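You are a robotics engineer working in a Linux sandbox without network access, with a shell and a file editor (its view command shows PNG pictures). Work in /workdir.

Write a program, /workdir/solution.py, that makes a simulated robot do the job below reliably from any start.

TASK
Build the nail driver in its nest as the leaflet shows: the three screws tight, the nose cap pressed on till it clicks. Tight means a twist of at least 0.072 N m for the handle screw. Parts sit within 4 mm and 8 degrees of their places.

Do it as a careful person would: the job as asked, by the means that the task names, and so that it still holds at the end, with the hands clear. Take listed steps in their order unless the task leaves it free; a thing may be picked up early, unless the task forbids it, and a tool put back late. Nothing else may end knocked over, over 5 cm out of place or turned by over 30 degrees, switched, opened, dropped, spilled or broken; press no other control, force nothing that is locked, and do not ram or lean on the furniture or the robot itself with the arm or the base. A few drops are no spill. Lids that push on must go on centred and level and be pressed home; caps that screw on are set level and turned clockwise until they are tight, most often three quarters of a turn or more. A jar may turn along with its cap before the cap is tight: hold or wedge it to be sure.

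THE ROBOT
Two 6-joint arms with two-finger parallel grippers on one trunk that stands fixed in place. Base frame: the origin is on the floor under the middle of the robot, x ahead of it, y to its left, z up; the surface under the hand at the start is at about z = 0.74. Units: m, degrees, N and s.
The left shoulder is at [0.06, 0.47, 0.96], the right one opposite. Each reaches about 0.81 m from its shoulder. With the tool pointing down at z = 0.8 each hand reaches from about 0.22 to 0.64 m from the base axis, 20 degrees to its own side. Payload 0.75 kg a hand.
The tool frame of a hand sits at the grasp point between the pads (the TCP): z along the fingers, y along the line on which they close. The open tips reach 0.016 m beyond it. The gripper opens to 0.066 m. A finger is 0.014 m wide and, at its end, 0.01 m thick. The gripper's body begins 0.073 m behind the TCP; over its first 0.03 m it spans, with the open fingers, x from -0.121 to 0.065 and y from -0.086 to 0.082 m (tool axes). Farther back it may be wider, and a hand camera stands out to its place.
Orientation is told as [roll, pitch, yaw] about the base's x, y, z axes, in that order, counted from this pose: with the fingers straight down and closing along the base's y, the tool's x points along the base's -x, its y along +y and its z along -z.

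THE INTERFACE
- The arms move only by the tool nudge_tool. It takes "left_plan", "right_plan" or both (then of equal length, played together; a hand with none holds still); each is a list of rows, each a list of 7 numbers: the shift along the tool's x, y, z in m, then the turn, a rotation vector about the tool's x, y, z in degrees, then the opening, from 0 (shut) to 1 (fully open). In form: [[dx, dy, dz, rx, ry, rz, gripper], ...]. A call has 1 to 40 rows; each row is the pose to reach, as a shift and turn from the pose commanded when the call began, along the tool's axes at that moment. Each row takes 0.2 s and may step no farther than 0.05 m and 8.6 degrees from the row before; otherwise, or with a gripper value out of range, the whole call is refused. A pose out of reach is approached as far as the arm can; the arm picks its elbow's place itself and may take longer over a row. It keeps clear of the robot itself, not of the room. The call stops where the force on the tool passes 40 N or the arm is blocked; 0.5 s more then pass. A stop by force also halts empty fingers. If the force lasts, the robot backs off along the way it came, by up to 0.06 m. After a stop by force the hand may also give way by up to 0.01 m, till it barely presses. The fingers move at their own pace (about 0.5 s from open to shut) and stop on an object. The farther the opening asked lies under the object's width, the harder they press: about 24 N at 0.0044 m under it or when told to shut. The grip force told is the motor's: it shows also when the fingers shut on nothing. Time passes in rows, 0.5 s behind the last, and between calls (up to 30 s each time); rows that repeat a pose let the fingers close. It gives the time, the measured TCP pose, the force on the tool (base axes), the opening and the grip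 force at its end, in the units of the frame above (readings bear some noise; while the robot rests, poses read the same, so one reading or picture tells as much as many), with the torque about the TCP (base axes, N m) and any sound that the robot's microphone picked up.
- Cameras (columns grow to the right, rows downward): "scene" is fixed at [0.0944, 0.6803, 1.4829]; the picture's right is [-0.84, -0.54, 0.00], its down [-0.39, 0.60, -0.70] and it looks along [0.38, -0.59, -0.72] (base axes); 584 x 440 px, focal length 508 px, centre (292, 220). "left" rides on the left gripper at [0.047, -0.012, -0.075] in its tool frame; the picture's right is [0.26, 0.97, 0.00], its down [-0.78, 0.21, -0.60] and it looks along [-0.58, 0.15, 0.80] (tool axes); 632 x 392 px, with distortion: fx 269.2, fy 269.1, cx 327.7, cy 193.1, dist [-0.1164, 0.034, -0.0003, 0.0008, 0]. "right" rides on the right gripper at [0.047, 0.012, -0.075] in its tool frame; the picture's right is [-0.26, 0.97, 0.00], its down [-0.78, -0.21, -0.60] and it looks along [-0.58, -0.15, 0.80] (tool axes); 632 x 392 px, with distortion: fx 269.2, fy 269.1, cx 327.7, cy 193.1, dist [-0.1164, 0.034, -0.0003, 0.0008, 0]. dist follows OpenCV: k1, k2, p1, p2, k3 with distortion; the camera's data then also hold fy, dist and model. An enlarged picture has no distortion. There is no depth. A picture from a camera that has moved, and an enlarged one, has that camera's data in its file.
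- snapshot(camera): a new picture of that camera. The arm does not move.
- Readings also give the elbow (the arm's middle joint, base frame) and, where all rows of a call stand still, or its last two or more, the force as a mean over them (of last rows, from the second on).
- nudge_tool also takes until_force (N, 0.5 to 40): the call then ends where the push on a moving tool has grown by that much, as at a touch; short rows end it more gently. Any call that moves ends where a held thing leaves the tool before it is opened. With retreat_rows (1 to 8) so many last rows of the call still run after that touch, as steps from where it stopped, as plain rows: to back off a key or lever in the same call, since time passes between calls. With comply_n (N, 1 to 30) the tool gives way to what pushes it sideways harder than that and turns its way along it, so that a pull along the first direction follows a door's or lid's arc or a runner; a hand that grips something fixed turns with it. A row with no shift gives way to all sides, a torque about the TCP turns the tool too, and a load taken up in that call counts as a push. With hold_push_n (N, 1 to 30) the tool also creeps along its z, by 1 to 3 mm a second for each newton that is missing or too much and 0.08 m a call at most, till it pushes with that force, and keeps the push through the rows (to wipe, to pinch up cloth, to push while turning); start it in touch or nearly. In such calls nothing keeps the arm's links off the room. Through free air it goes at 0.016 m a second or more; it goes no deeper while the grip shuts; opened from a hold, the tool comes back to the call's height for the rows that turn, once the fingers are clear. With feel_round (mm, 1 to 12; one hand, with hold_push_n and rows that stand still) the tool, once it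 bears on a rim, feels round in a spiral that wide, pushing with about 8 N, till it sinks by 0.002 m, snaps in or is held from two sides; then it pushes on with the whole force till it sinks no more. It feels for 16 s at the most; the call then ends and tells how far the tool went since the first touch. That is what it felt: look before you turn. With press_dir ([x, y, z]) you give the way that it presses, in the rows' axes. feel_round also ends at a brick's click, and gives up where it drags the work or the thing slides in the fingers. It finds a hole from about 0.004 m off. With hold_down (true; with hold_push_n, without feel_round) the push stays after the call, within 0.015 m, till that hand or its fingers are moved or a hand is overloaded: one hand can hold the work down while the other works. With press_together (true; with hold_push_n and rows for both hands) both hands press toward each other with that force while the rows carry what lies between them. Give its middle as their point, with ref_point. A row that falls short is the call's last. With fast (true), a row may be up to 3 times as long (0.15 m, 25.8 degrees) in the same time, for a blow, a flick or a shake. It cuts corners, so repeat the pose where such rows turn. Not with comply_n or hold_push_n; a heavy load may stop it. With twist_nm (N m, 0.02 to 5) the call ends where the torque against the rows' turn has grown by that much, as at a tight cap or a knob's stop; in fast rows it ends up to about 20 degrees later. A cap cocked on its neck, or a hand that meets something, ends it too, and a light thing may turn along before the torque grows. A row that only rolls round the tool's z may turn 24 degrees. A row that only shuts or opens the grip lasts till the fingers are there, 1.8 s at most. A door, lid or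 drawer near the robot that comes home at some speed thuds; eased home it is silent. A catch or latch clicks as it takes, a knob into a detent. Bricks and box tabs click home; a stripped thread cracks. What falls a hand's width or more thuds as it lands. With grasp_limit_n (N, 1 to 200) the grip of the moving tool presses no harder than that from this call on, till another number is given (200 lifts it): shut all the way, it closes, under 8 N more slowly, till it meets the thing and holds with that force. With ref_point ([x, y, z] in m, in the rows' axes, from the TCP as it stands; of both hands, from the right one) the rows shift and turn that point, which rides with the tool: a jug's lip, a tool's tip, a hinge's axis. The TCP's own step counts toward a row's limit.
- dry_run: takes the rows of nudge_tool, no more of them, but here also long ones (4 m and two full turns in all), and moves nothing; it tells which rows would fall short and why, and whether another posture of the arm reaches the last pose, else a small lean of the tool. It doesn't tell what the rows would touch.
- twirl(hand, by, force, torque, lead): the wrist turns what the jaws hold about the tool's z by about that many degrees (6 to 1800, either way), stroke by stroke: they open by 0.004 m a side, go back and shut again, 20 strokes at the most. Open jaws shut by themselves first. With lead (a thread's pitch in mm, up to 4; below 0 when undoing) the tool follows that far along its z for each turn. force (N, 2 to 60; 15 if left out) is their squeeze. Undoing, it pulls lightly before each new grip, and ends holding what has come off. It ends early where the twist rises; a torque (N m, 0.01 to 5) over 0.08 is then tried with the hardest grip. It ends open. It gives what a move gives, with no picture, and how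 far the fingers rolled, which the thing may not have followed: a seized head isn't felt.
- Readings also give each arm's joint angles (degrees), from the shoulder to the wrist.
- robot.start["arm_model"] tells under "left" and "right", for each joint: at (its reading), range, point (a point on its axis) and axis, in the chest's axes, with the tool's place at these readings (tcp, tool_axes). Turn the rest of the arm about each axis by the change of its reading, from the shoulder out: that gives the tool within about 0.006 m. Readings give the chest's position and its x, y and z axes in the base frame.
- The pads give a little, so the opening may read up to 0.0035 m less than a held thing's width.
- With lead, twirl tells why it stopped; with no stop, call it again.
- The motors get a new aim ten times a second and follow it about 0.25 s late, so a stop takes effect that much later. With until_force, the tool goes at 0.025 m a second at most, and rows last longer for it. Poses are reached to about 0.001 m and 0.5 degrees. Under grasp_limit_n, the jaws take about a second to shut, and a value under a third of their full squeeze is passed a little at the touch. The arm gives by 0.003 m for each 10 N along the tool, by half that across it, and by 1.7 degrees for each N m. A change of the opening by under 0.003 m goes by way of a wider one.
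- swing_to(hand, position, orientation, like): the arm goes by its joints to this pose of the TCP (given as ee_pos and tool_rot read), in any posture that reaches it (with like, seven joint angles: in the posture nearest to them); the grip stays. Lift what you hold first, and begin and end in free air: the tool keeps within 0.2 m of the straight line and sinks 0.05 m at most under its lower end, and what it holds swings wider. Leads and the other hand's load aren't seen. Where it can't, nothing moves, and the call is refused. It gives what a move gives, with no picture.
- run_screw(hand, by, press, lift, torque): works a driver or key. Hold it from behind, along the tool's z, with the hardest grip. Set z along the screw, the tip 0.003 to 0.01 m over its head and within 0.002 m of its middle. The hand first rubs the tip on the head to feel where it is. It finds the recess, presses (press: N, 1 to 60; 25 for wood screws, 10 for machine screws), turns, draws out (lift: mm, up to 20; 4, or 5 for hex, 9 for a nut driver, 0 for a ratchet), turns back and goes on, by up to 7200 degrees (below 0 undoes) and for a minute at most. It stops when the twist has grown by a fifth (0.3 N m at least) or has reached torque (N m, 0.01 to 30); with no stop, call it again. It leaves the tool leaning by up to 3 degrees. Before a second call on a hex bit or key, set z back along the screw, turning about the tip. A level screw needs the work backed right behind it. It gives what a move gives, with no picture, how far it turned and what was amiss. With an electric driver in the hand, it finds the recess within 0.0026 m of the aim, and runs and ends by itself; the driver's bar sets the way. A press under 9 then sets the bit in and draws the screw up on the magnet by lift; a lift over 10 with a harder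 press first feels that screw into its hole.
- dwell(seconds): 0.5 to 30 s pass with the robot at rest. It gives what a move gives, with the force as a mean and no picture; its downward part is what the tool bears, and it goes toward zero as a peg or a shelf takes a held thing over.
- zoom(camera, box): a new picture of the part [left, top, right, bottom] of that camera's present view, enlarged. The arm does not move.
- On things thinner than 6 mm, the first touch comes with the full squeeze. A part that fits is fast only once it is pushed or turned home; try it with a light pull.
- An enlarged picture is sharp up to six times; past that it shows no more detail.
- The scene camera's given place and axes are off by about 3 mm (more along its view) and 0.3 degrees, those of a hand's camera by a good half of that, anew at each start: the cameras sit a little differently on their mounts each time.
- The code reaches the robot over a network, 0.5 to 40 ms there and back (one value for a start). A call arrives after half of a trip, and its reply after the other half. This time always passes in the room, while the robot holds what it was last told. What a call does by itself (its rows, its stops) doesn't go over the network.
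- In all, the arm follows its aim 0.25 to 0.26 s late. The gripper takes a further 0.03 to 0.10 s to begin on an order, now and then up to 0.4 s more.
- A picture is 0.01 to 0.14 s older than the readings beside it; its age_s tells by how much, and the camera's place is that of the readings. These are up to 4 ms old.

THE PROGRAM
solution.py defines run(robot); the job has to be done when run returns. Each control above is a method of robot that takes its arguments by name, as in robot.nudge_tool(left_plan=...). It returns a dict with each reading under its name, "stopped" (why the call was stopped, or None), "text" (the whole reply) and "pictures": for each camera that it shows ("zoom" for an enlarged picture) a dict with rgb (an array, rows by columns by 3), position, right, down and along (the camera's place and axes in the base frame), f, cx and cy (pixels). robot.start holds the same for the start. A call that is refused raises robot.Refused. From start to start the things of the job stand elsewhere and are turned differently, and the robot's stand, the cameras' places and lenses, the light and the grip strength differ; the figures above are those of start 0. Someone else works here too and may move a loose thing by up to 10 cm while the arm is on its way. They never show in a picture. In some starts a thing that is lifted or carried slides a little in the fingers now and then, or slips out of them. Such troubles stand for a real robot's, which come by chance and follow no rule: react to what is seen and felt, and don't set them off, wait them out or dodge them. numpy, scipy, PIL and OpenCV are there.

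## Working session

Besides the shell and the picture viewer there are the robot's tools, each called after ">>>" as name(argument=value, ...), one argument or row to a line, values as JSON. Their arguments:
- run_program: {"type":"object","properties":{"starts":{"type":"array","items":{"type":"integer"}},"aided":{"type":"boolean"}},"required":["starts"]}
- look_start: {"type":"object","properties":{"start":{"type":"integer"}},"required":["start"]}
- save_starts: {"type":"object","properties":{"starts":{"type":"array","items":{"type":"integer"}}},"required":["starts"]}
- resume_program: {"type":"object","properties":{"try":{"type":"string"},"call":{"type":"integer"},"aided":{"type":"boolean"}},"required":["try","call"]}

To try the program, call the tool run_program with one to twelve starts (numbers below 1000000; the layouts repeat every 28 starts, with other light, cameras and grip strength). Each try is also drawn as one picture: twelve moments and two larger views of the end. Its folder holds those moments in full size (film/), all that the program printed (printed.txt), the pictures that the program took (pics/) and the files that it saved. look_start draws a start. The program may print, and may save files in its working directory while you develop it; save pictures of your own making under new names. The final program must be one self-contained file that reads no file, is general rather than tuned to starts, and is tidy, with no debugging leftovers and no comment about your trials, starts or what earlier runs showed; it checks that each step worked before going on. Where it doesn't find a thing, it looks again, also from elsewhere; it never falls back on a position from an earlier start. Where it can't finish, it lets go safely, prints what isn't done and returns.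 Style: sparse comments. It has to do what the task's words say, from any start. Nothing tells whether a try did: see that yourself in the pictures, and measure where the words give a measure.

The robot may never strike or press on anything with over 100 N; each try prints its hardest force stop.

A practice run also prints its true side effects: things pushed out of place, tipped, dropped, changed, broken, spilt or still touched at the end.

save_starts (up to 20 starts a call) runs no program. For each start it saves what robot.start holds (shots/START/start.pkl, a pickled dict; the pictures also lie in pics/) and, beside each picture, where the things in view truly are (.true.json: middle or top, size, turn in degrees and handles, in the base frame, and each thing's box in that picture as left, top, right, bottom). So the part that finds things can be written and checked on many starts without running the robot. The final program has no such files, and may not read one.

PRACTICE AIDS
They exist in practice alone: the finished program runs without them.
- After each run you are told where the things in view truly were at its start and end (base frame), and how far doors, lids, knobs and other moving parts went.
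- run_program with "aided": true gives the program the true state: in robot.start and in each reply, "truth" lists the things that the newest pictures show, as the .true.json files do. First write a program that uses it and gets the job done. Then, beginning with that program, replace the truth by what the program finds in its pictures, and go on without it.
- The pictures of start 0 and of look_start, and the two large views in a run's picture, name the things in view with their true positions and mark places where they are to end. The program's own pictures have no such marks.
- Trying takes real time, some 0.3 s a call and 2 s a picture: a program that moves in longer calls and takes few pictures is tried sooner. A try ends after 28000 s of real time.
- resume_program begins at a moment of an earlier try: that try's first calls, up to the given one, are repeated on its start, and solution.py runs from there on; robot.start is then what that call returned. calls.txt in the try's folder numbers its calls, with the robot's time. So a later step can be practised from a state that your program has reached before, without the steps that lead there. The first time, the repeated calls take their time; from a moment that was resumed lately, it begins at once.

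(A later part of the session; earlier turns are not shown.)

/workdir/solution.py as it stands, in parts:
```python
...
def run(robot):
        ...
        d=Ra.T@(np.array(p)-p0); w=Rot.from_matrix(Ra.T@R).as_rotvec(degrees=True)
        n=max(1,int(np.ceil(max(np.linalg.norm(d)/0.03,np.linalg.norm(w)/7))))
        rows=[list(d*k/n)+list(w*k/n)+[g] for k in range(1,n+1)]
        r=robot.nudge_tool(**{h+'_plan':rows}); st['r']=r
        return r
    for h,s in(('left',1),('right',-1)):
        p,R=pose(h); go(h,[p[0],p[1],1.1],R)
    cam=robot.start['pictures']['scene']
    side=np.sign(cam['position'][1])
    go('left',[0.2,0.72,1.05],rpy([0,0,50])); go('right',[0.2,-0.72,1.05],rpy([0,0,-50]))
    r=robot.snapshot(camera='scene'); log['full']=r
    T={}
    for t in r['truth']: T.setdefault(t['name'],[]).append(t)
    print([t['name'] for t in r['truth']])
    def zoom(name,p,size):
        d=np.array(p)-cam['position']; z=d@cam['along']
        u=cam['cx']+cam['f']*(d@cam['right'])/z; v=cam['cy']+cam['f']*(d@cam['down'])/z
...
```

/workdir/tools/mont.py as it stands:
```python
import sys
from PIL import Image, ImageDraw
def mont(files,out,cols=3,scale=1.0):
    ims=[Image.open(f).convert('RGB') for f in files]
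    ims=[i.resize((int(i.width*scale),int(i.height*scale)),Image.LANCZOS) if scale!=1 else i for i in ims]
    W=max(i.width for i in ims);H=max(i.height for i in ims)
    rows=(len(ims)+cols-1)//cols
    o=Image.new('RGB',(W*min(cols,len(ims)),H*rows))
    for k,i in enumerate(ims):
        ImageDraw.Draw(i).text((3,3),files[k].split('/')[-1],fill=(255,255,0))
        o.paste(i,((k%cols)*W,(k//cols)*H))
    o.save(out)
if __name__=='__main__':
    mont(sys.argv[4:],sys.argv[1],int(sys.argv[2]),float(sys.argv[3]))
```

View /tmp/m.png

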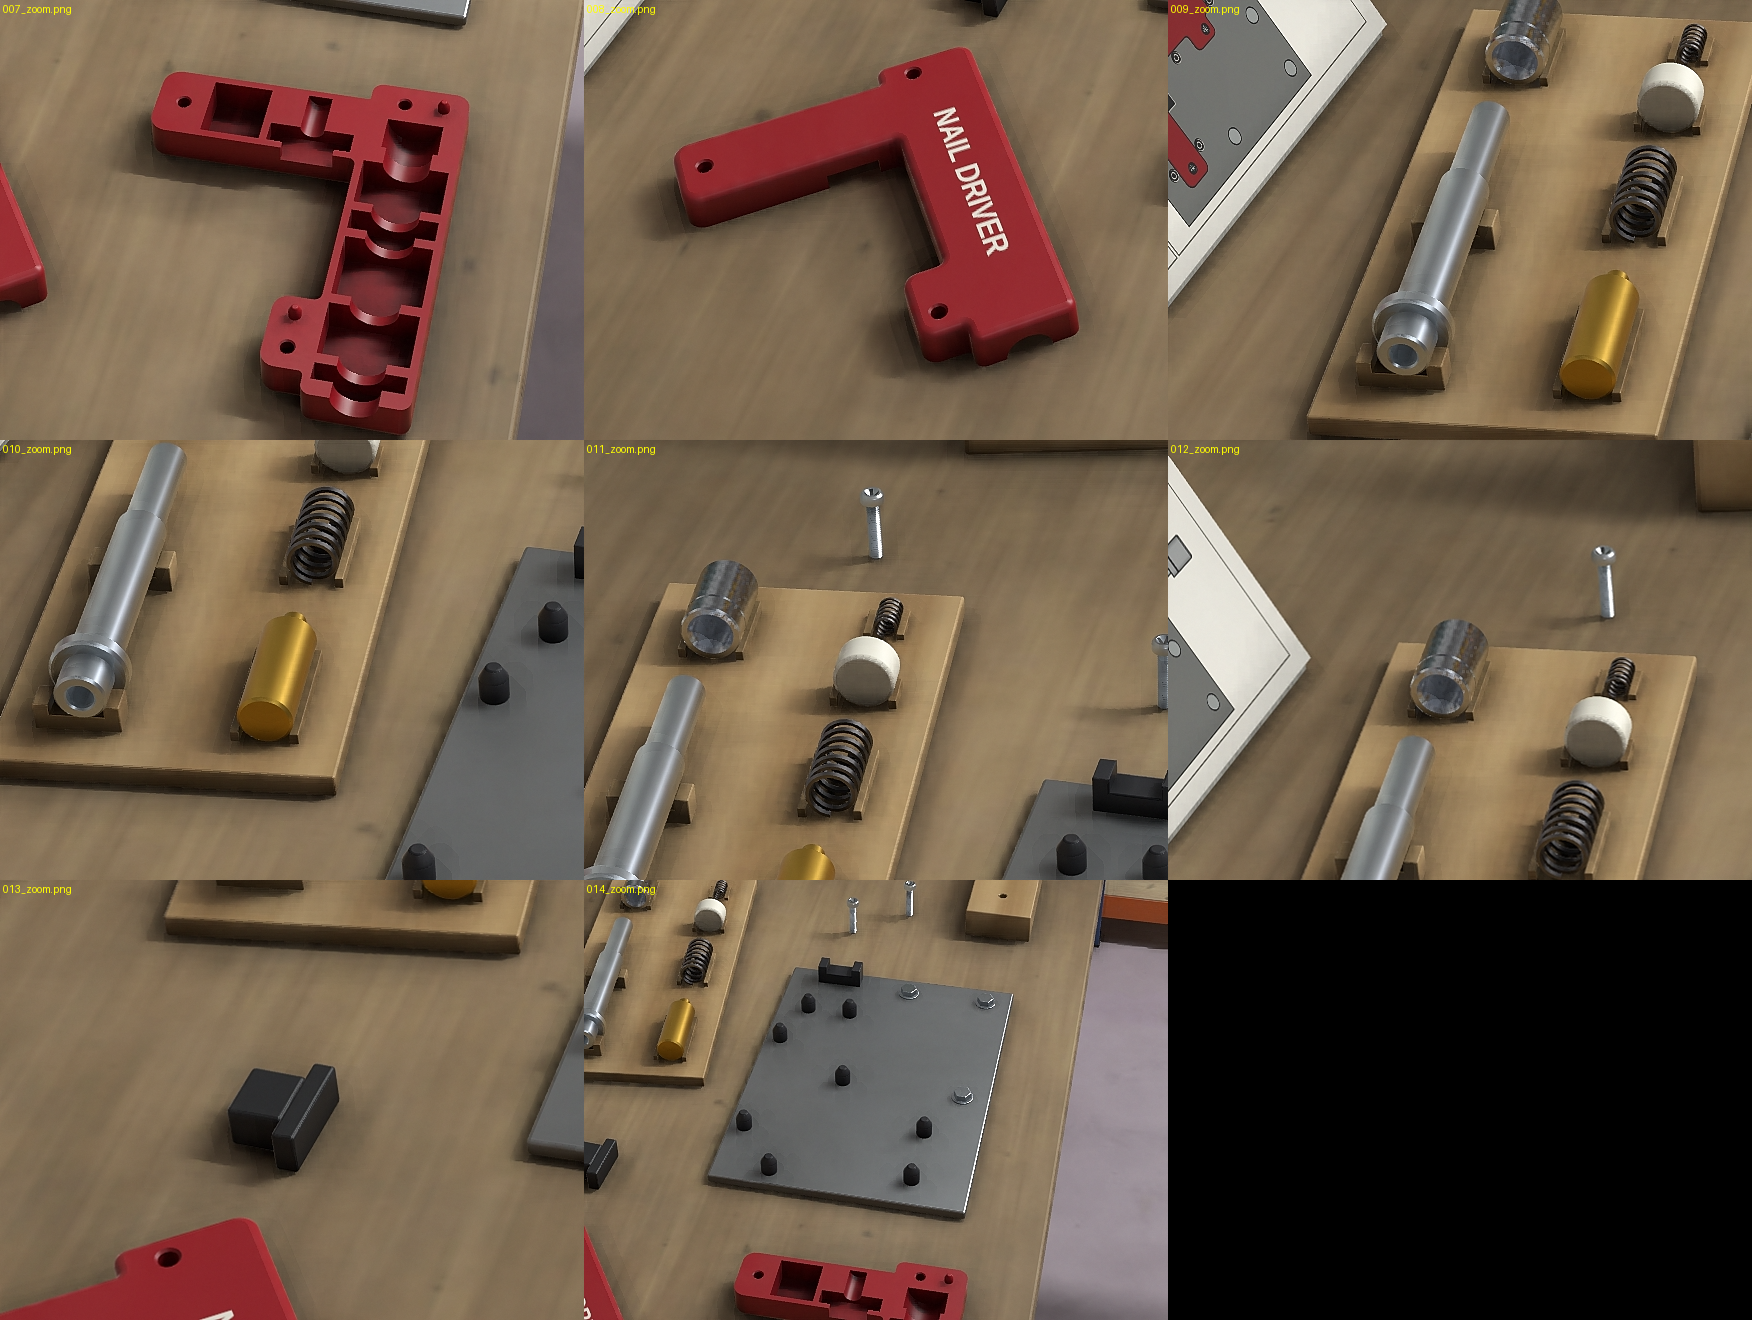

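```bash
cd /workdir && cat > tools/viz.py <<'E'
import numpy as np, cv2, pickle, json
def proj(pic,P):
    d=np.asarray(P,float)-pic['position']; z=d@pic['along']
    x=d@pic['right']/z; y=d@pic['down']/z
    if 'dist' in pic and pic['dist'] is not None:
        k1,k2,p1,p2,k3=pic['dist']; r=x*x+y*y; s=1+k1*r+k2*r*r+k3*r**3
        x,y=x*s+2*p1*x*y+p2*(r+2*x*x), y*s+p1*(r+2*y*y)+2*p2*x*y
    return np.stack([pic['cx']+pic['f']*x,pic['cy']+pic.get('fy',pic['f'])*y],-1)
def ortho(pic,o,ex,ey,xr,yr,s=6,grid=10,gain=1.0,off=0.5):
    xs=np.arange(xr[0]*s,xr[1]*s)/s; ys=np.arange(yr[1]*s,yr[0]*s,-1)/s
    X,Y=np.meshgrid(xs,ys)
    P=np.array(o)+(X[...,None]*np.array(ex)+Y[...,None]*np.array(ey))/1000
    uv=(proj(pic,P)-off).astype(np.float32)
    im=cv2.remap(np.ascontiguousarray(pic['rgb']),uv[...,0],uv[...,1],cv2.INTER_CUBIC)
    im=np.clip(im.astype(float)*gain,0,255).astype(np.uint8)
    if grid:
        ov=im.copy()
        for x in range(int(np.ceil(xr[0]/grid))*grid,int(xr[1]),grid):
            u=int((x-xr[0])*s); cv2.line(ov,(u,0),(u,im.shape[0]),(0,255,255),1); cv2.putText(im,str(x),(u+2,12),0,0.4,(255,255,0),1);cv2.putText(ov,str(x),(u+2,12),0,0.4,(255,255,0),1)
        for y in range(int(np.ceil(yr[0]/grid))*grid,int(yr[1]),grid):
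            v=int((yr[1]-y)*s); cv2.line(ov,(0,v),(im.shape[1],v),(0,255,255),1); cv2.putText(im,str(y),(2,v-2),0,0.4,(255,255,0),1);cv2.putText(ov,str(y),(2,v-2),0,0.4,(255,255,0),1)
        im=cv2.addWeighted(im,.7,ov,.3,0)
    return im
def flat(pic,o,yaw,xr,yr,**k):
    a=np.radians(yaw); return ortho(pic,o,[np.cos(a),np.sin(a),0],[-np.sin(a),np.cos(a),0],xr,yr,**k)
def save(f,*ims,vert=False):
    if vert:
        W=max(i.shape[1] for i in ims); im=np.vstack([np.pad(i,((0,0),(0,W-i.shape[1]),(0,0))) for i in ims])
    else:
        H=max(i.shape[0] for i in ims); im=np.hstack([np.pad(i,((0,H-i.shape[0]),(0,0),(0,0))) for i in ims])
    cv2.imwrite(f,im[...,::-1])
def grid(f,ims,cols=3):
    H=max(i.shape[0] for i in ims);W=max(i.shape[1] for i in ims)
    ims=[np.pad(i,((0,H-i.shape[0]),(0,W-i.shape[1]),(0,0))) for i in ims]
    while len(ims)%cols and len(ims)>cols: ims.append(np.zeros_like(ims[0]))
    cv2.imwrite(f,np.vstack([np.hstack(ims[k:k+cols]) for k in range(0,len(ims),cols)])[...,::-1])
E
cat > /tmp/a.py <<'E'
import sys; sys.path.insert(0,'/workdir/tools')
from viz import *
ims=[]
for s in(15,5):
    L=pickle.load(open(f'runs/005_start{s}/log.pkl','rb'))
    t=[t for t in L['full']['truth'] if t['name']=='pegged handle half'][0]
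    ims.append(flat(L['pegged handle half']['pictures']['zoom'],t['centre'][:2]+[0.757],t['yaw'],(-85,85),(-70,70),s=5.5,gain=1.5))
save('/tmp/m.png',*ims)
E
python3 /tmp/a.py
```

```text
(no output)
```

View /tmp/m.png

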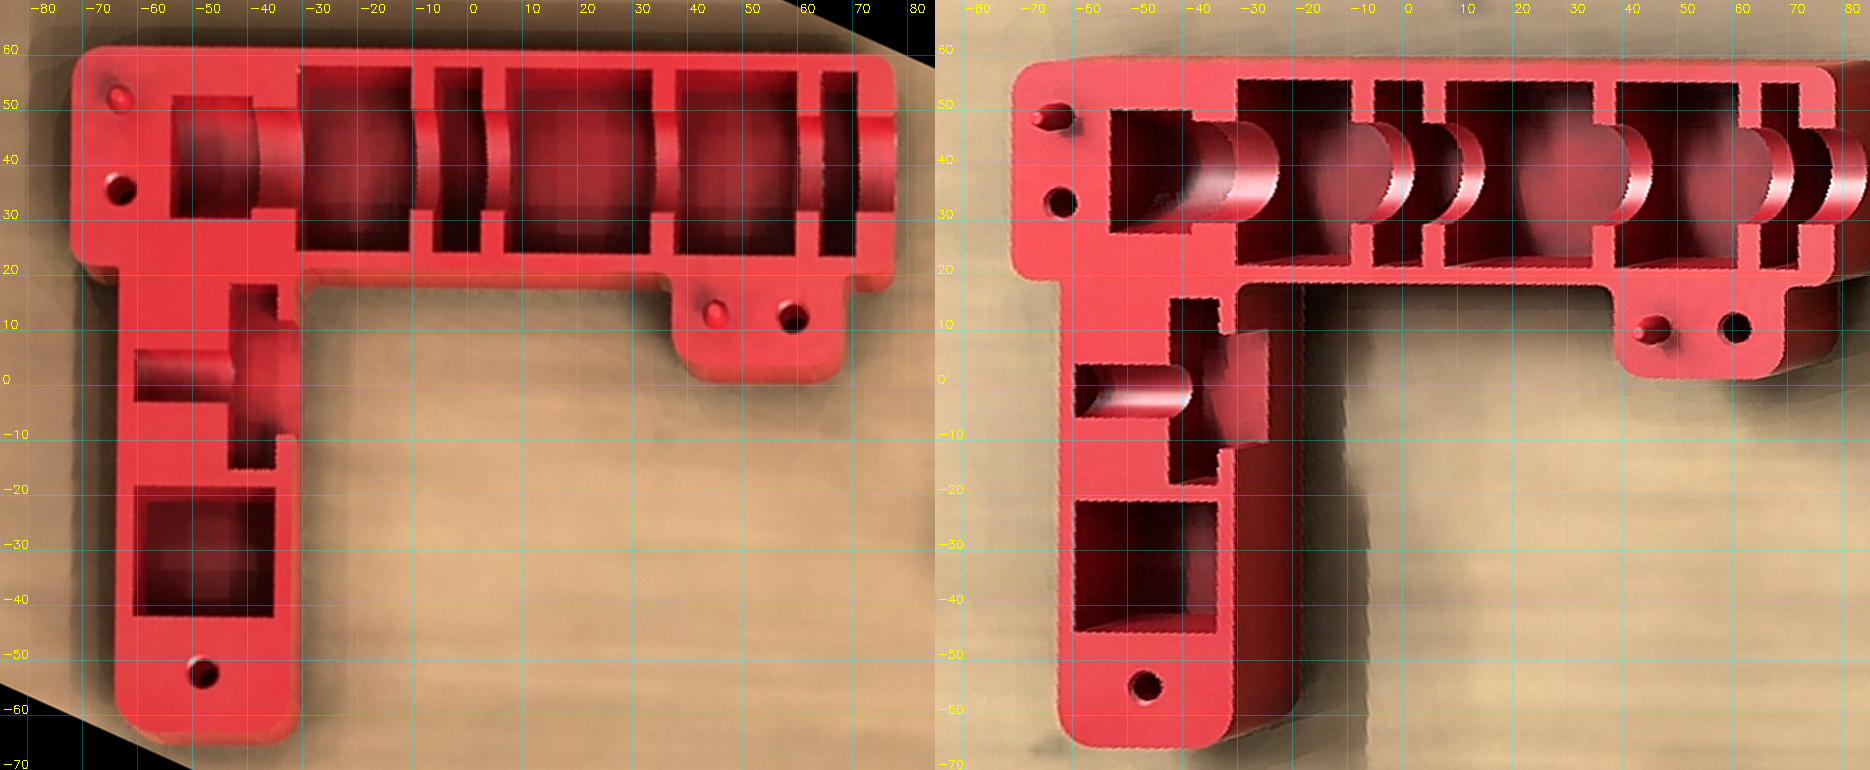

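```bash
cd /workdir && cat > /tmp/a.py <<'E'
import sys; sys.path.insert(0,'/workdir/tools')
from viz import *
ims=[]
for s in(15,20):
    L=pickle.load(open(f'runs/005_start{s}/log.pkl','rb'))
    t=[t for t in L['full']['truth'] if t['name']=='brass ram'][0]
    a=t['centre']
    ims.append(flat(L['nest']['pictures']['zoom'],[a[0]-0.14,a[1]+0.04,0.746],-90,(-150,150),(-130,130),s=3,gain=1.3,grid=20))
save('/tmp/m.png',*ims)
E
python3 /tmp/a.py
```

```text
(no output)
```

View /tmp/m.png

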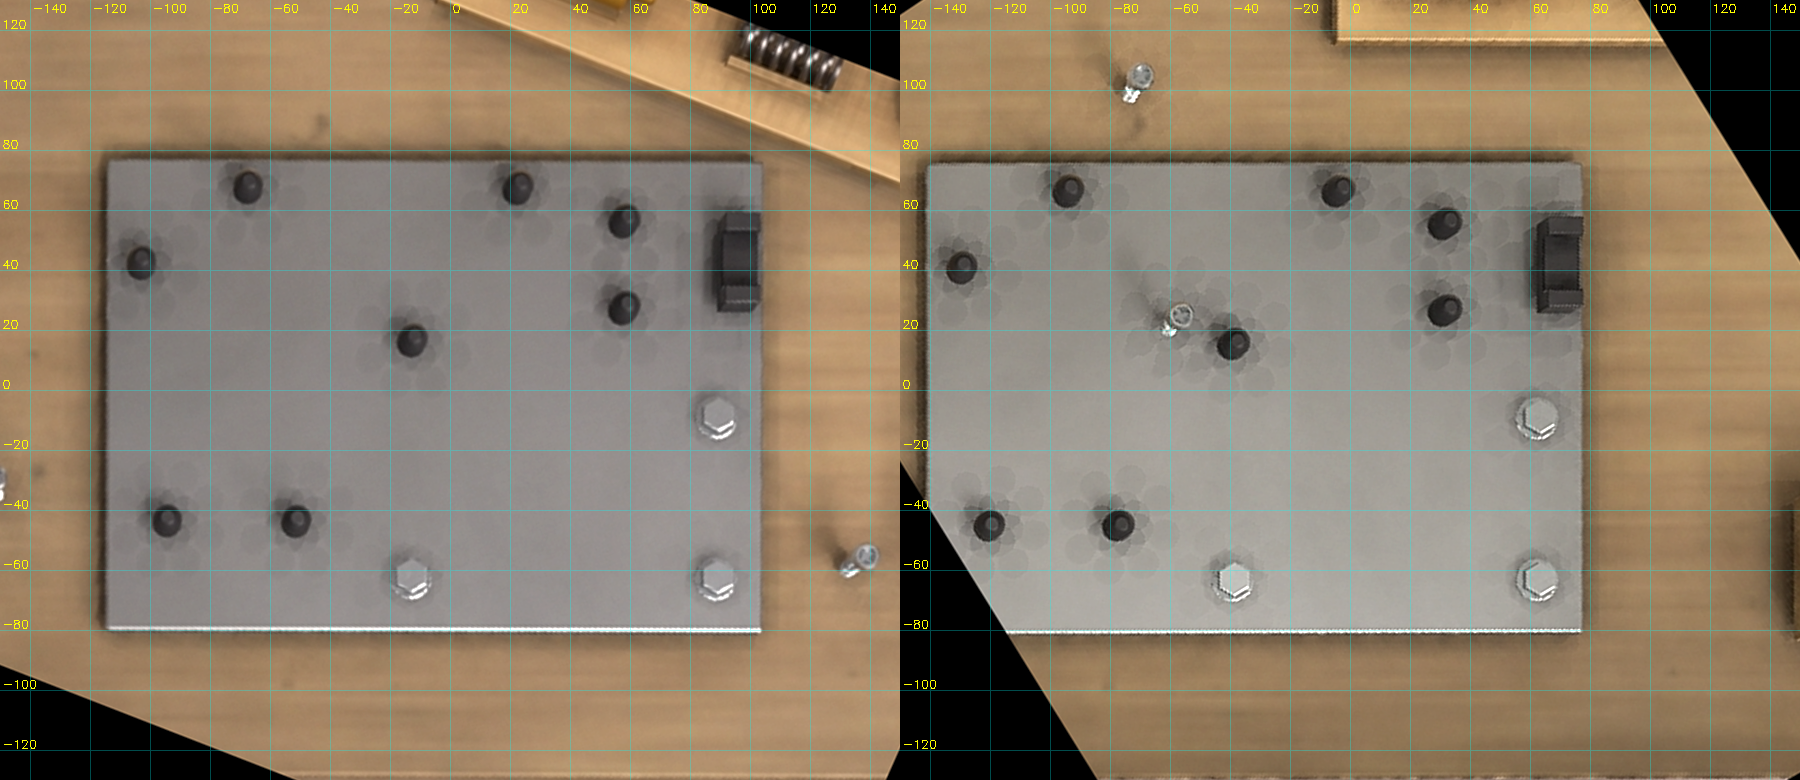

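```bash
cd /workdir && cat > solution.py <<'E'
import os, pickle, time, numpy as np
from scipy.spatial.transform import Rotation as Rot
R0=np.diag([-1.,1,-1])
def rpy(a): return Rot.from_euler('xyz',a,degrees=True).as_matrix()@R0
def run(robot):
    st={'r':robot.start}
    log={}
    def pose(h): return np.array(st['r'][h+'_ee_pos']), rpy(st['r'][h+'_tool_rot'])
    def go(h,p,R,g=1.0):
        p0,Ra=pose(h)
        d=Ra.T@(np.array(p)-p0); w=Rot.from_matrix(Ra.T@R).as_rotvec(degrees=True)
        n=max(1,int(np.ceil(max(np.linalg.norm(d)/0.03,np.linalg.norm(w)/7))))
        rows=[list(d*k/n)+list(w*k/n)+[g] for k in range(1,n+1)]
        r=robot.nudge_tool(**{h+'_plan':rows}); st['r']=r
        return r
    def zoom(name,c,p,size):
        cam=robot.snapshot(camera=c)['pictures'][c]
        H,W=cam['rgb'].shape[:2]
        d=np.array(p)-cam['position']; z=d@cam['along']
        u=cam['cx']+cam['f']*(d@cam['right'])/z; v=cam['cy']+cam['f']*(d@cam['down'])/z
        h=max(size*cam['f']/z/2,H/12); w=h*W/H
        box=[int(max(0,u-w)),int(max(0,v-h)),int(min(W,u+w)),int(min(H,v+h))]
        try: log[name]=robot.zoom(camera=c,box=box)
        except robot.Refused as e: print(name,e)
    go('right',[0.3,-0.3,1.08],rpy([0,0,0]))
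    go('left',[0.55,0.0,0.93],rpy([0,-30,0]))
    log['l']=robot.snapshot(camera='left')
    for i,b in enumerate([(220,60,380,160),(300,80,460,180),(220,130,380,230),(290,150,450,250)]):
        log['l%d'%i]=robot.zoom(camera='left',box=list(b))
    go('left',[0.55,-0.1,0.98],rpy([0,-30,0]))
    log['m']=robot.snapshot(camera='left')
    for i,b in enumerate([(220,60,380,160),(300,80,460,180),(220,130,380,230),(290,150,450,250)]):
        log['m%d'%i]=robot.zoom(camera='left',box=list(b))
    go('left',[0.4,0.1,0.9],rpy([0,0,0]))
    zoom('f1','scene',[0.4,0.1,0.95],0.22)
    zoom('f2','scene',[0.4,0.1,0.91],0.05)
    go('left',[0.4,0.1,0.9],rpy([0,0,70]),0.3)
    zoom('f3','scene',[0.4,0.1,0.95],0.22)
    zoom('f4','scene',[0.4,0.1,0.91],0.05)
    pickle.dump(log,open('log.pkl','wb'))
E
```

```text
(no output)
```

>>> run_program(
  starts=[0],
  aided=true,
)

```text
start 0: the program ran to its end; ended at 10 s after 23 calls; force stops 0; side effects: none; picture: runs/006_start0/film.png
truly, at the start (base frame, m): pegged handle half middle [0.316, 0.263, 0.751], turned -130.0 degrees; collared nail tube middle [0.56, -0.085, 0.762], turned -8.0 degrees; brass ram middle [0.507, -0.036, 0.757], turned -8.0 degrees; ram spring middle [0.497, -0.11, 0.757], turned -8.0 degrees; nylon buffer middle [0.489, -0.165, 0.759], turned -8.0 degrees; release button middle [0.537, 0.087, 0.747], turned 162.0 degrees; button spring middle [0.483, -0.209, 0.752], turned -8.0 degrees; drilled handle half middle [0.528, 0.281, 0.749], turned -180.0 degrees; handle screw middle [0.321, 0.12, 0.76], turned -27.0 degrees; handle screw middle [0.284, 0.105, 0.754], turned -112.0 degrees; handle screw middle [0.372, -0.152, 0.754], turned -112.0 degrees; chrome nose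 cap middle [0.543, -0.209, 0.759], turned -8.0 degrees; electric cross screwdriver middle [0.44, -0.35, 0.899], turned -94.0 degrees; screw stand middle [0.312, -0.235, 0.751], turned -90.0 degrees; cross screwdriver middle [0.53, -0.355, 0.837], turned -94.0 degrees; works board middle [0.528, -0.119, 0.749], turned -98.0 degrees
truly, at the end (base frame, m): pegged handle half middle [0.316, 0.263, 0.751], turned -130.0 degrees; collared nail tube middle [0.56, -0.085, 0.762], turned -8.0 degrees; brass ram middle [0.507, -0.036, 0.757], turned -8.0 degrees; release button middle [0.537, 0.087, 0.747], turned 162.0 degrees; button spring middle [0.483, -0.209, 0.752], turned -8.0 degrees; drilled handle half middle [0.528, 0.281, 0.749], turned -180.0 degrees; handle screw middle [0.321, 0.12, 0.76], turned -27.0 degrees; handle screw middle [0.284, 0.105, 0.754], turned -112.0 degrees; handle screw middle [0.372, -0.152, 0.754], turned -112.0 degrees; chrome nose cap middle [0.543, -0.209, 0.759], turned -8.0 degrees; electric cross screwdriver middle [0.44, -0.35, 0.899], turned -94.0 degrees; way bar (green end pushed in: it drives in; red: o middle [0.436, -0.349, 0.848], slid to 0.005 (shut -0.005, open 0.005); works board middle [0.528, -0.119, 0.749], turned -98.0 degrees; cross screwdriver middle [0.53, -0.355, 0.837], turned -94.0 degrees; screw stand middle [0.312, -0.235, 0.751], turned -90.0 degrees; screwdriver block middle [0.486, -0.353, 0.775], turned -94.0 degrees
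truly, parts that move: way bar (green end pushed in: it drives in; red: o slides from -5 (shut) to 5 (open) mm: 5 at the start, 5 to 5 on the way, 5 at the end
```

```bash
cd /workdir && d=$(ls -d runs/*|tail -1); python3 tools/mont.py /tmp/m.png 3 1 $d/pics/*_zoom.png
```

```text
(no output)
```

View /tmp/m.png

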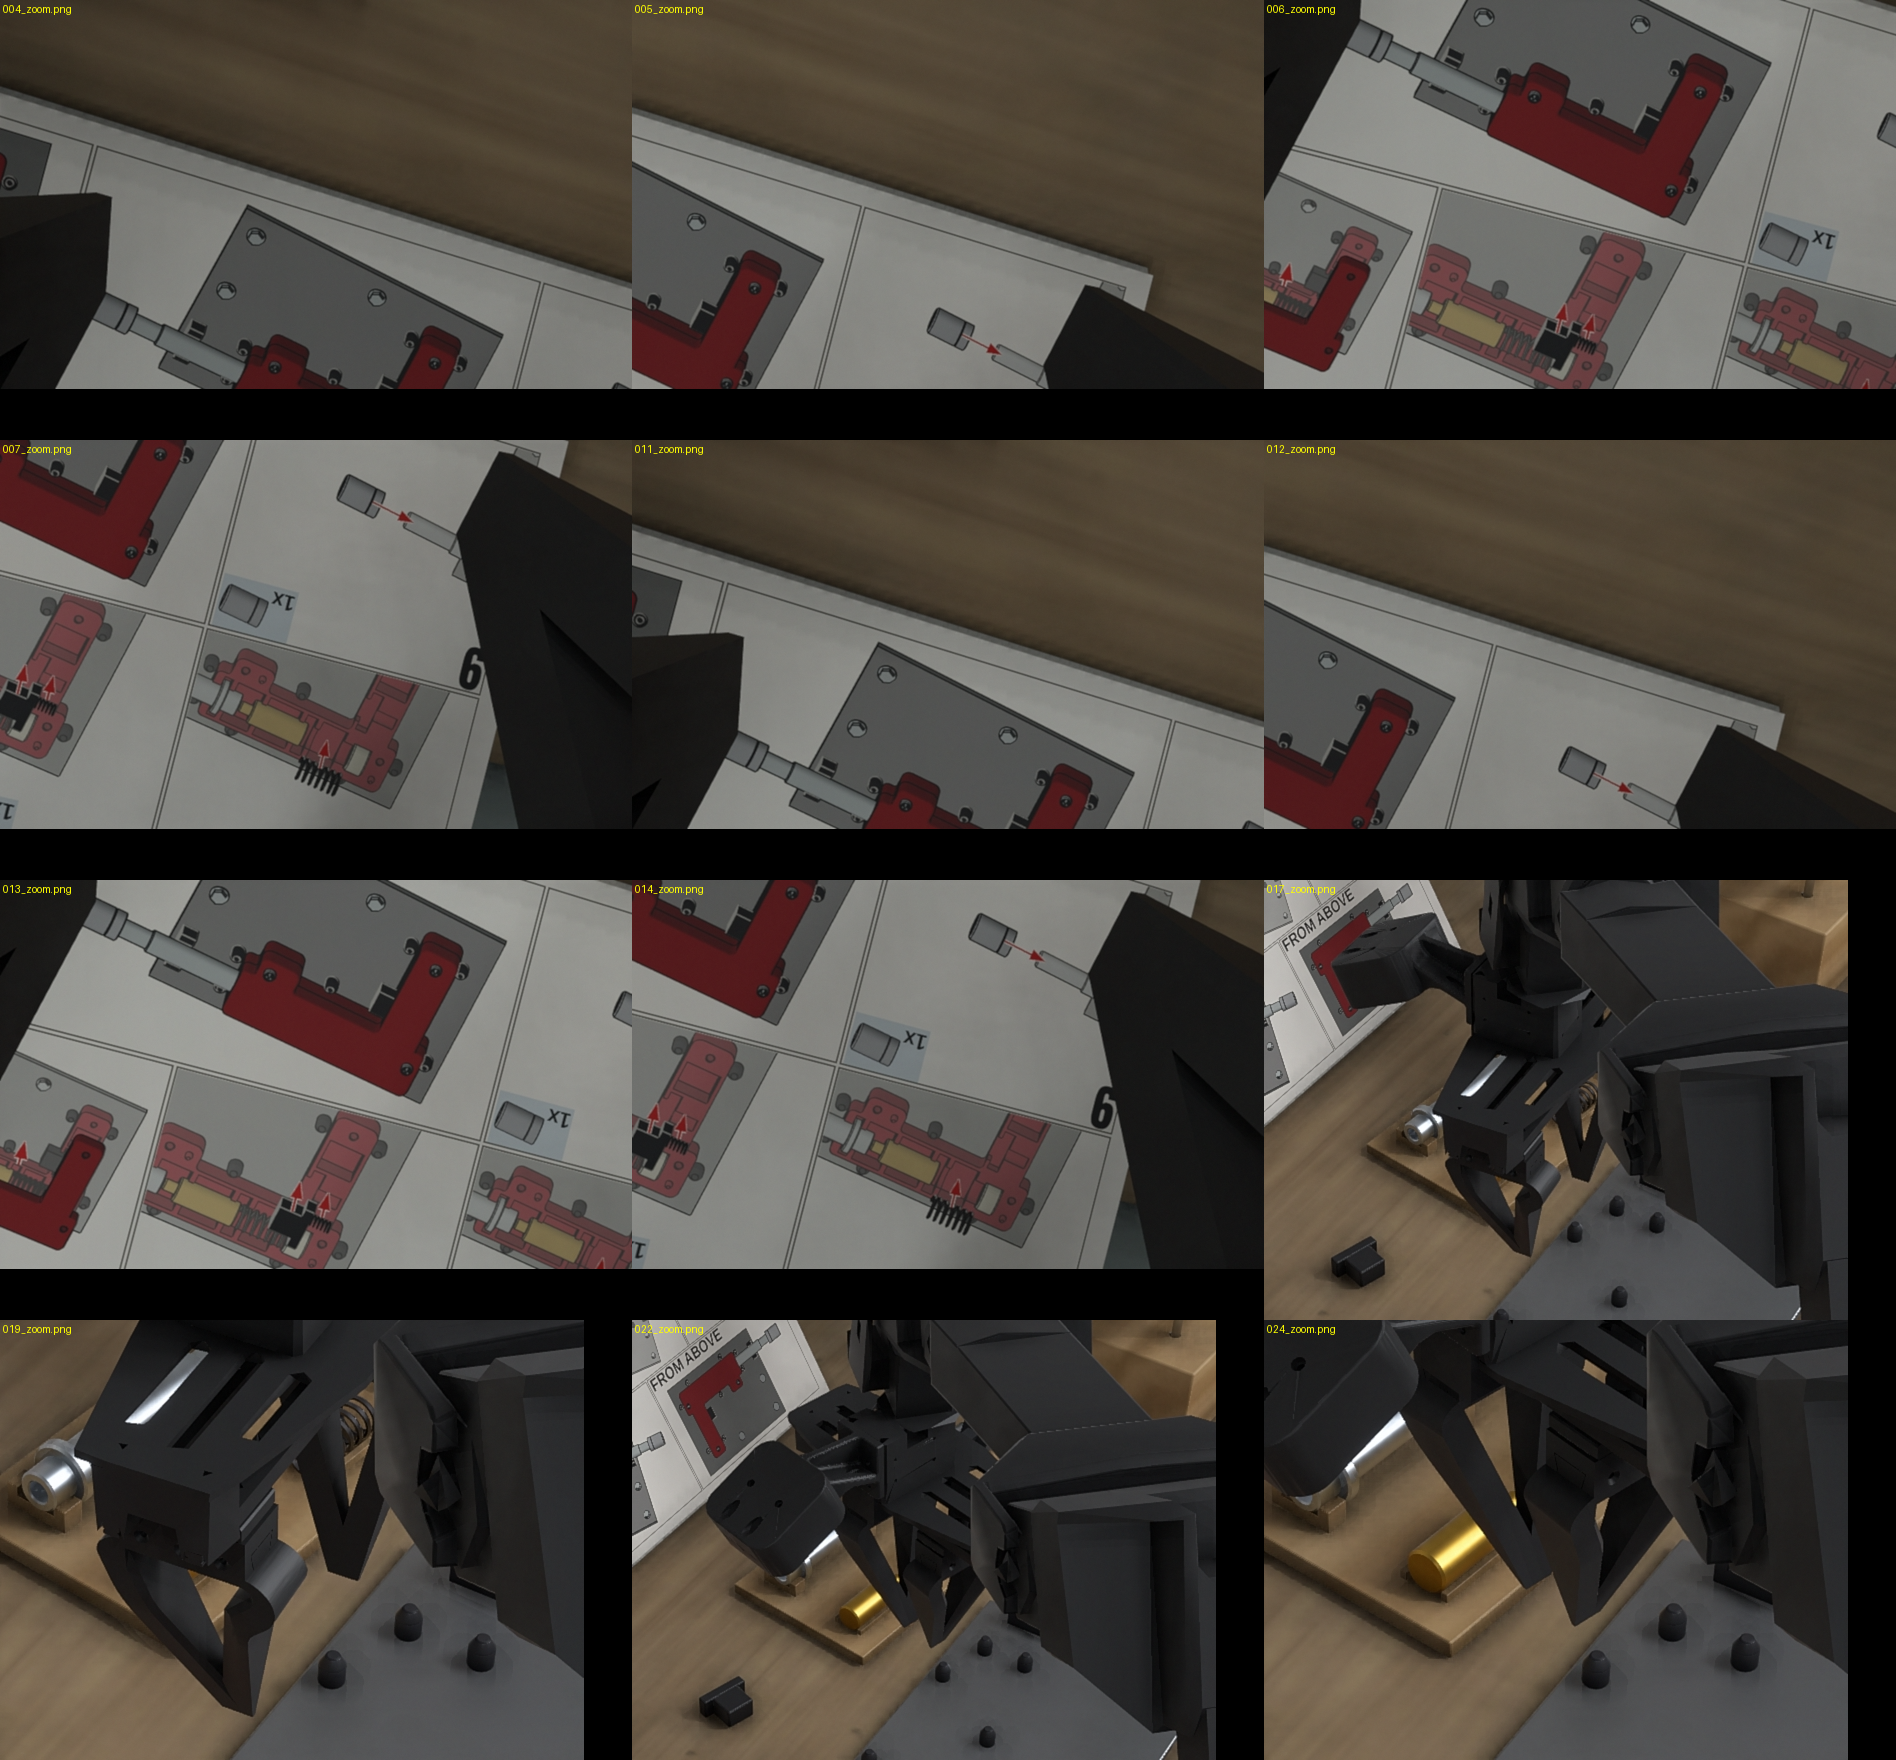

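```bash
cd /workdir && cat > /tmp/a.py <<'E'
import sys; sys.path.insert(0,'/workdir/tools')
from viz import *
a=cv2.imread('runs/006_start0/pics/007_zoom.png')[180:389,170:470,::-1]
b=cv2.imread('runs/006_start0/pics/013_zoom.png')[200:389,130:430,::-1]
f=lambda i:np.clip(cv2.resize(i[::-1,::-1],None,fx=3,fy=3,interpolation=cv2.INTER_CUBIC)*2.0,0,255).astype(np.uint8)
save('/tmp/m.png',f(a),f(b))
E
python3 /tmp/a.py
```

```text
(no output)
```

View /tmp/m.png

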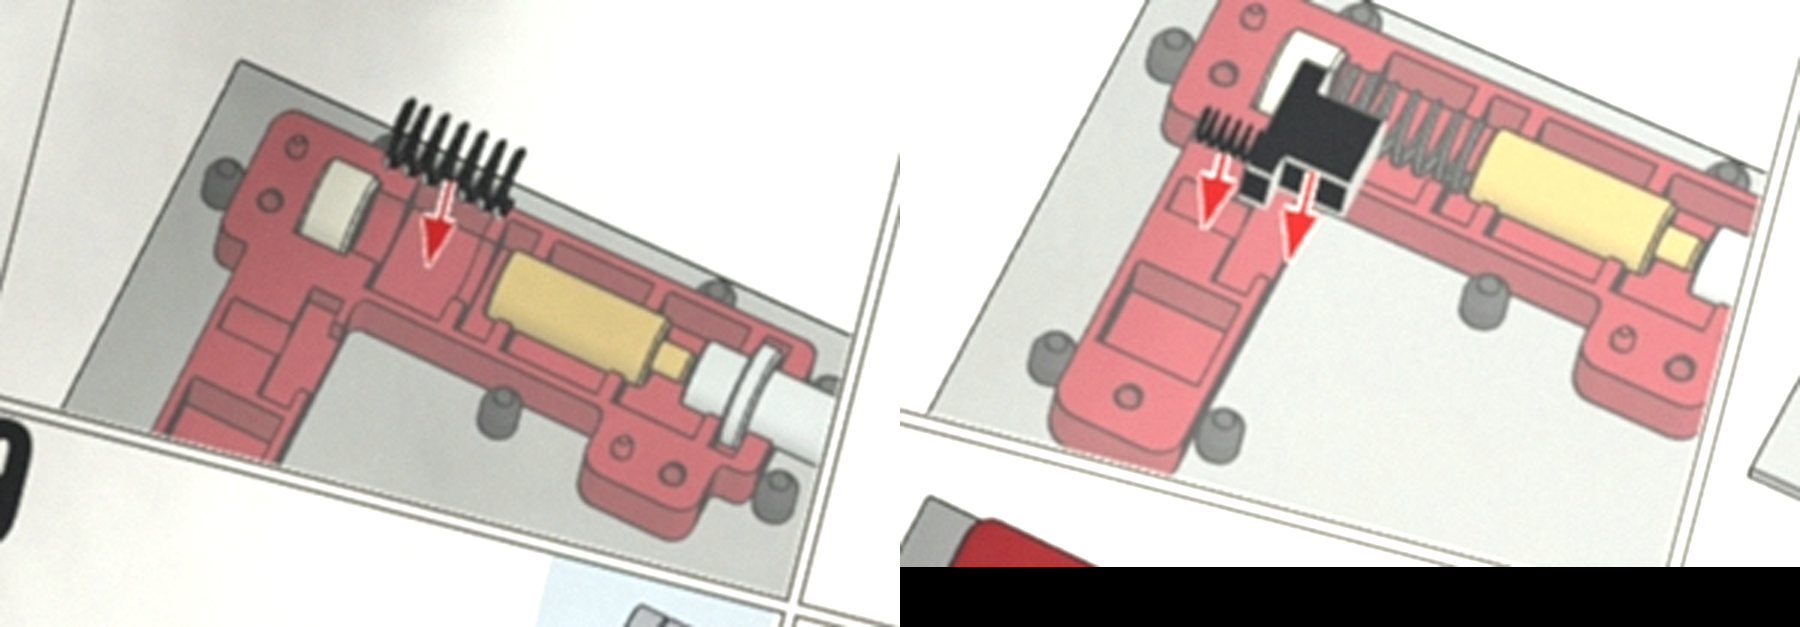

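```bash
cd /workdir && cat > solution.py <<'E'
import os, pickle, time, numpy as np
from scipy.spatial.transform import Rotation as Rot
R0=np.diag([-1.,1,-1])
def rpy(a): return Rot.from_euler('xyz',a,degrees=True).as_matrix()@R0
def run(robot):
    rng=np.random.default_rng(0)
    log=[]
    cmd={}
    r=robot.dry_run(left_plan=[[0.01,0,0,0,0,0,1]]); print(r)
    for h,s in(('left',1),('right',-1)):
        r=robot.swing_to(hand=h,position=[0.38,0.25*s,1.05],orientation=[0,0,0]); cmd[h]=(np.array([0.38,0.25*s,1.05]),rpy([0,0,0]))
        print(r['text'])
    def go(h,p,R,g=1.0,hold=0,tag=''):
        p0,Ra=cmd[h]
        d=Ra.T@(np.array(p)-p0); w=Rot.from_matrix(Ra.T@R).as_rotvec(degrees=True)
        n=max(1,int(np.ceil(max(np.linalg.norm(d)/0.03,np.linalg.norm(w)/7))))
        rows=[list(d*k/n)+list(w*k/n)+[g] for k in range(1,n+1)]
        rows+=rows[-1:]*hold
        r=robot.nudge_tool(**{h+'_plan':rows}); cmd[h]=(np.array(p),R)
        log.append((h,tag,cmd[h],{k:v for k,v in r.items() if k not in('pictures','truth')}))
    for h,s in(('left',1),('right',-1)):
        c=np.array([0.42,0.03*s,0.85])
        go(h,c,rpy([0,0,0]))
        for ax in range(3):
            for v in list(range(1,10))+list(range(8,-10,-1))+list(range(-8,1,2)):
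                e=np.zeros(3); e[ax]=v*0.0012
                go(h,c+e,rpy([0,0,0]),tag='lin%d'%ax)
        for k in range(3):
            r=robot.dwell(seconds=3); log.append((h,'dwell',cmd[h],{k:v for k,v in r.items() if k not in('pictures','truth')}))
        for k in range(40):
            go(h,c+rng.normal(size=3)*[0.05,0.05,0.01]+[0,0,0.02],rpy(rng.normal(size=3)*[8,8,30]),tag='rnd')
        go(h,[0.38,0.25*s,1.05],rpy([0,0,0]))
    pickle.dump((robot.start['arm_model'],log),open('log.pkl','wb'))
E
```

```text
(no output)
```

>>> run_program(
  starts=[0],
)

```text
start 0: the program ran to its end; ended at 314 s after 285 calls; force stops 0; side effects: none; picture: runs/007_start0/film.png
truly, at the start (base frame, m): pegged handle half middle [0.316, 0.263, 0.751], turned -130.0 degrees; collared nail tube middle [0.56, -0.085, 0.762], turned -8.0 degrees; brass ram middle [0.507, -0.036, 0.757], turned -8.0 degrees; ram spring middle [0.497, -0.11, 0.757], turned -8.0 degrees; nylon buffer middle [0.489, -0.165, 0.759], turned -8.0 degrees; release button middle [0.537, 0.087, 0.747], turned 162.0 degrees; button spring middle [0.483, -0.209, 0.752], turned -8.0 degrees; drilled handle half middle [0.528, 0.281, 0.749], turned -180.0 degrees; handle screw middle [0.321, 0.12, 0.76], turned -27.0 degrees; handle screw middle [0.284, 0.105, 0.754], turned -112.0 degrees; handle screw middle [0.372, -0.152, 0.754], turned -112.0 degrees; chrome nose cap middle [0.543, -0.209, 0.759], turned -8.0 degrees; electric cross screwdriver middle [0.44, -0.35, 0.899], turned -94.0 degrees; screw stand middle [0.312, -0.235, 0.751], turned -90.0 degrees; cross screwdriver middle [0.53, -0.355, 0.837], turned -94.0 degrees; works board middle [0.528, -0.119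, 0.749], turned -98.0 degrees
truly, at the end (base frame, m): pegged handle half middle [0.316, 0.263, 0.751], turned -130.0 degrees; collared nail tube middle [0.56, -0.085, 0.762], turned -8.0 degrees; brass ram middle [0.507, -0.036, 0.757], turned -8.0 degrees; ram spring middle [0.497, -0.11, 0.757], turned -8.0 degrees; nylon buffer middle [0.489, -0.165, 0.759], turned -8.0 degrees; release button middle [0.537, 0.087, 0.747], turned 162.0 degrees; drilled handle half middle [0.528, 0.281, 0.749], turned -180.0 degrees; handle screw middle [0.321, 0.12, 0.76], turned -27.0 degrees; handle screw middle [0.284, 0.105, 0.754], turned -112.0 degrees; handle screw middle [0.372, -0.152, 0.754], turned -112.0 degrees; electric cross screwdriver middle [0.44, -0.35, 0.899], turned -94.0 degrees; way bar (green end pushed in: it drives in; red: o middle [0.436, -0.349, 0.848], slid to 0.005 (shut -0.005, open 0.005); cross screwdriver middle [0.53, -0.355, 0.837], turned -94.0 degrees; electric cross screwdriver shaft middle [0.441, -0.35, 0.795], turned to -0.0 degrees (shut 0.0, open 360.0); screwdriver block middle [0.486, -0.353, 0.775], turned -94.0 degrees; yellow die spring middle [0.392, -0.524, 0.758], turned -90.0 degrees
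truly, parts that move: way bar (green end pushed in: it drives in; red: o slides from -5 (shut) to 5 (open) mm: 5 at the start, 5 to 5 on the way, 5 at the end; electric cross screwdriver shaft turns from 0 (shut) to 360 (open) degrees: -0 at the start, -0 to -0 on the way, -0 at the end
{'stopped': None, 'text': 'every row is in reach', 'every row is in reach': '', 'pictures': {}}
time: 1.3
left_ee_pos: [0.3817, 0.2463, 1.0364]
left_tool_rot: [1.4, 1.7, 0.0]
left_ft_force: [14.7, -10.3, 5.7]
left_moment: [0.23, 0.32, 0.04]
left_grip_width: 0.0659
left_finger_force: 0.1
left_joint angles: [34.7, 7.6, 0.0, 84.9, 0.0, 89.7, 34.6]
left_elbow: [0.1409, 0.4123, 1.2492]
right_ee_pos: [0.325, -0.1387, 1.0125]
right_tool_rot: [-0.6, 0.5, 0.0]
right_ft_force: [-3.2, -2.5, -1.7]
right_moment: [0.09, -0.19, 0.01]
right_grip_width: 0.0657
right_finger_force: 0.1
right_joint angles: [51.3, 13.8, 0.0, 81.2, 0.1, 85.9, 51.2]
right_elbow: [0.142, -0.3674, 1.2382]
chest position: [-0.0002, 0.0001, 0.9607]
chest axes: [[1.0, 0.0, 0.0], [0.0, 1.0, 0.0], [0.0, 0.0, 1.0]]
time: 2.3
left_ee_pos: [0.3822, 0.2474, 1.0362]
left_tool_rot: [1.4, 1.8, 0.0]
left_ft_force: [13.9, -9.9, 5.3]
left_moment: [0.23, 0.36, 0.05]
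left_grip_width: 0.0659
left_finger_force: 0.0
left_joint angles: [34.6, 7.6, 0.0, 84.9, 0.0, 89.6, 34.5]
left_elbow: [0.1409, 0.4123, 1.2492]
right_ee_pos: [0.3828, -0.2461, 1.0372]
right_tool_rot: [-0.6, 1.3, -0.2]
right_ft_force: [14.0, 9.8, 4.5]
right_moment: [0.25, -0.2, -0.07]
right_grip_width: 0.0657
right_finger_force: 0.0
right_joint angles: [34.7, 7.5, 0.0, 85.0, 0.2, 89.0, 34.7]
right_elbow: [0.1414, -0.4123, 1.2492]
chest position: [-0.0002, 0.0001, 0.9607]
chest axes: [[1.0, 0.0, 0.0], [0.0, 1.0, 0.0], [0.0, 0.0, 1.0]]
```

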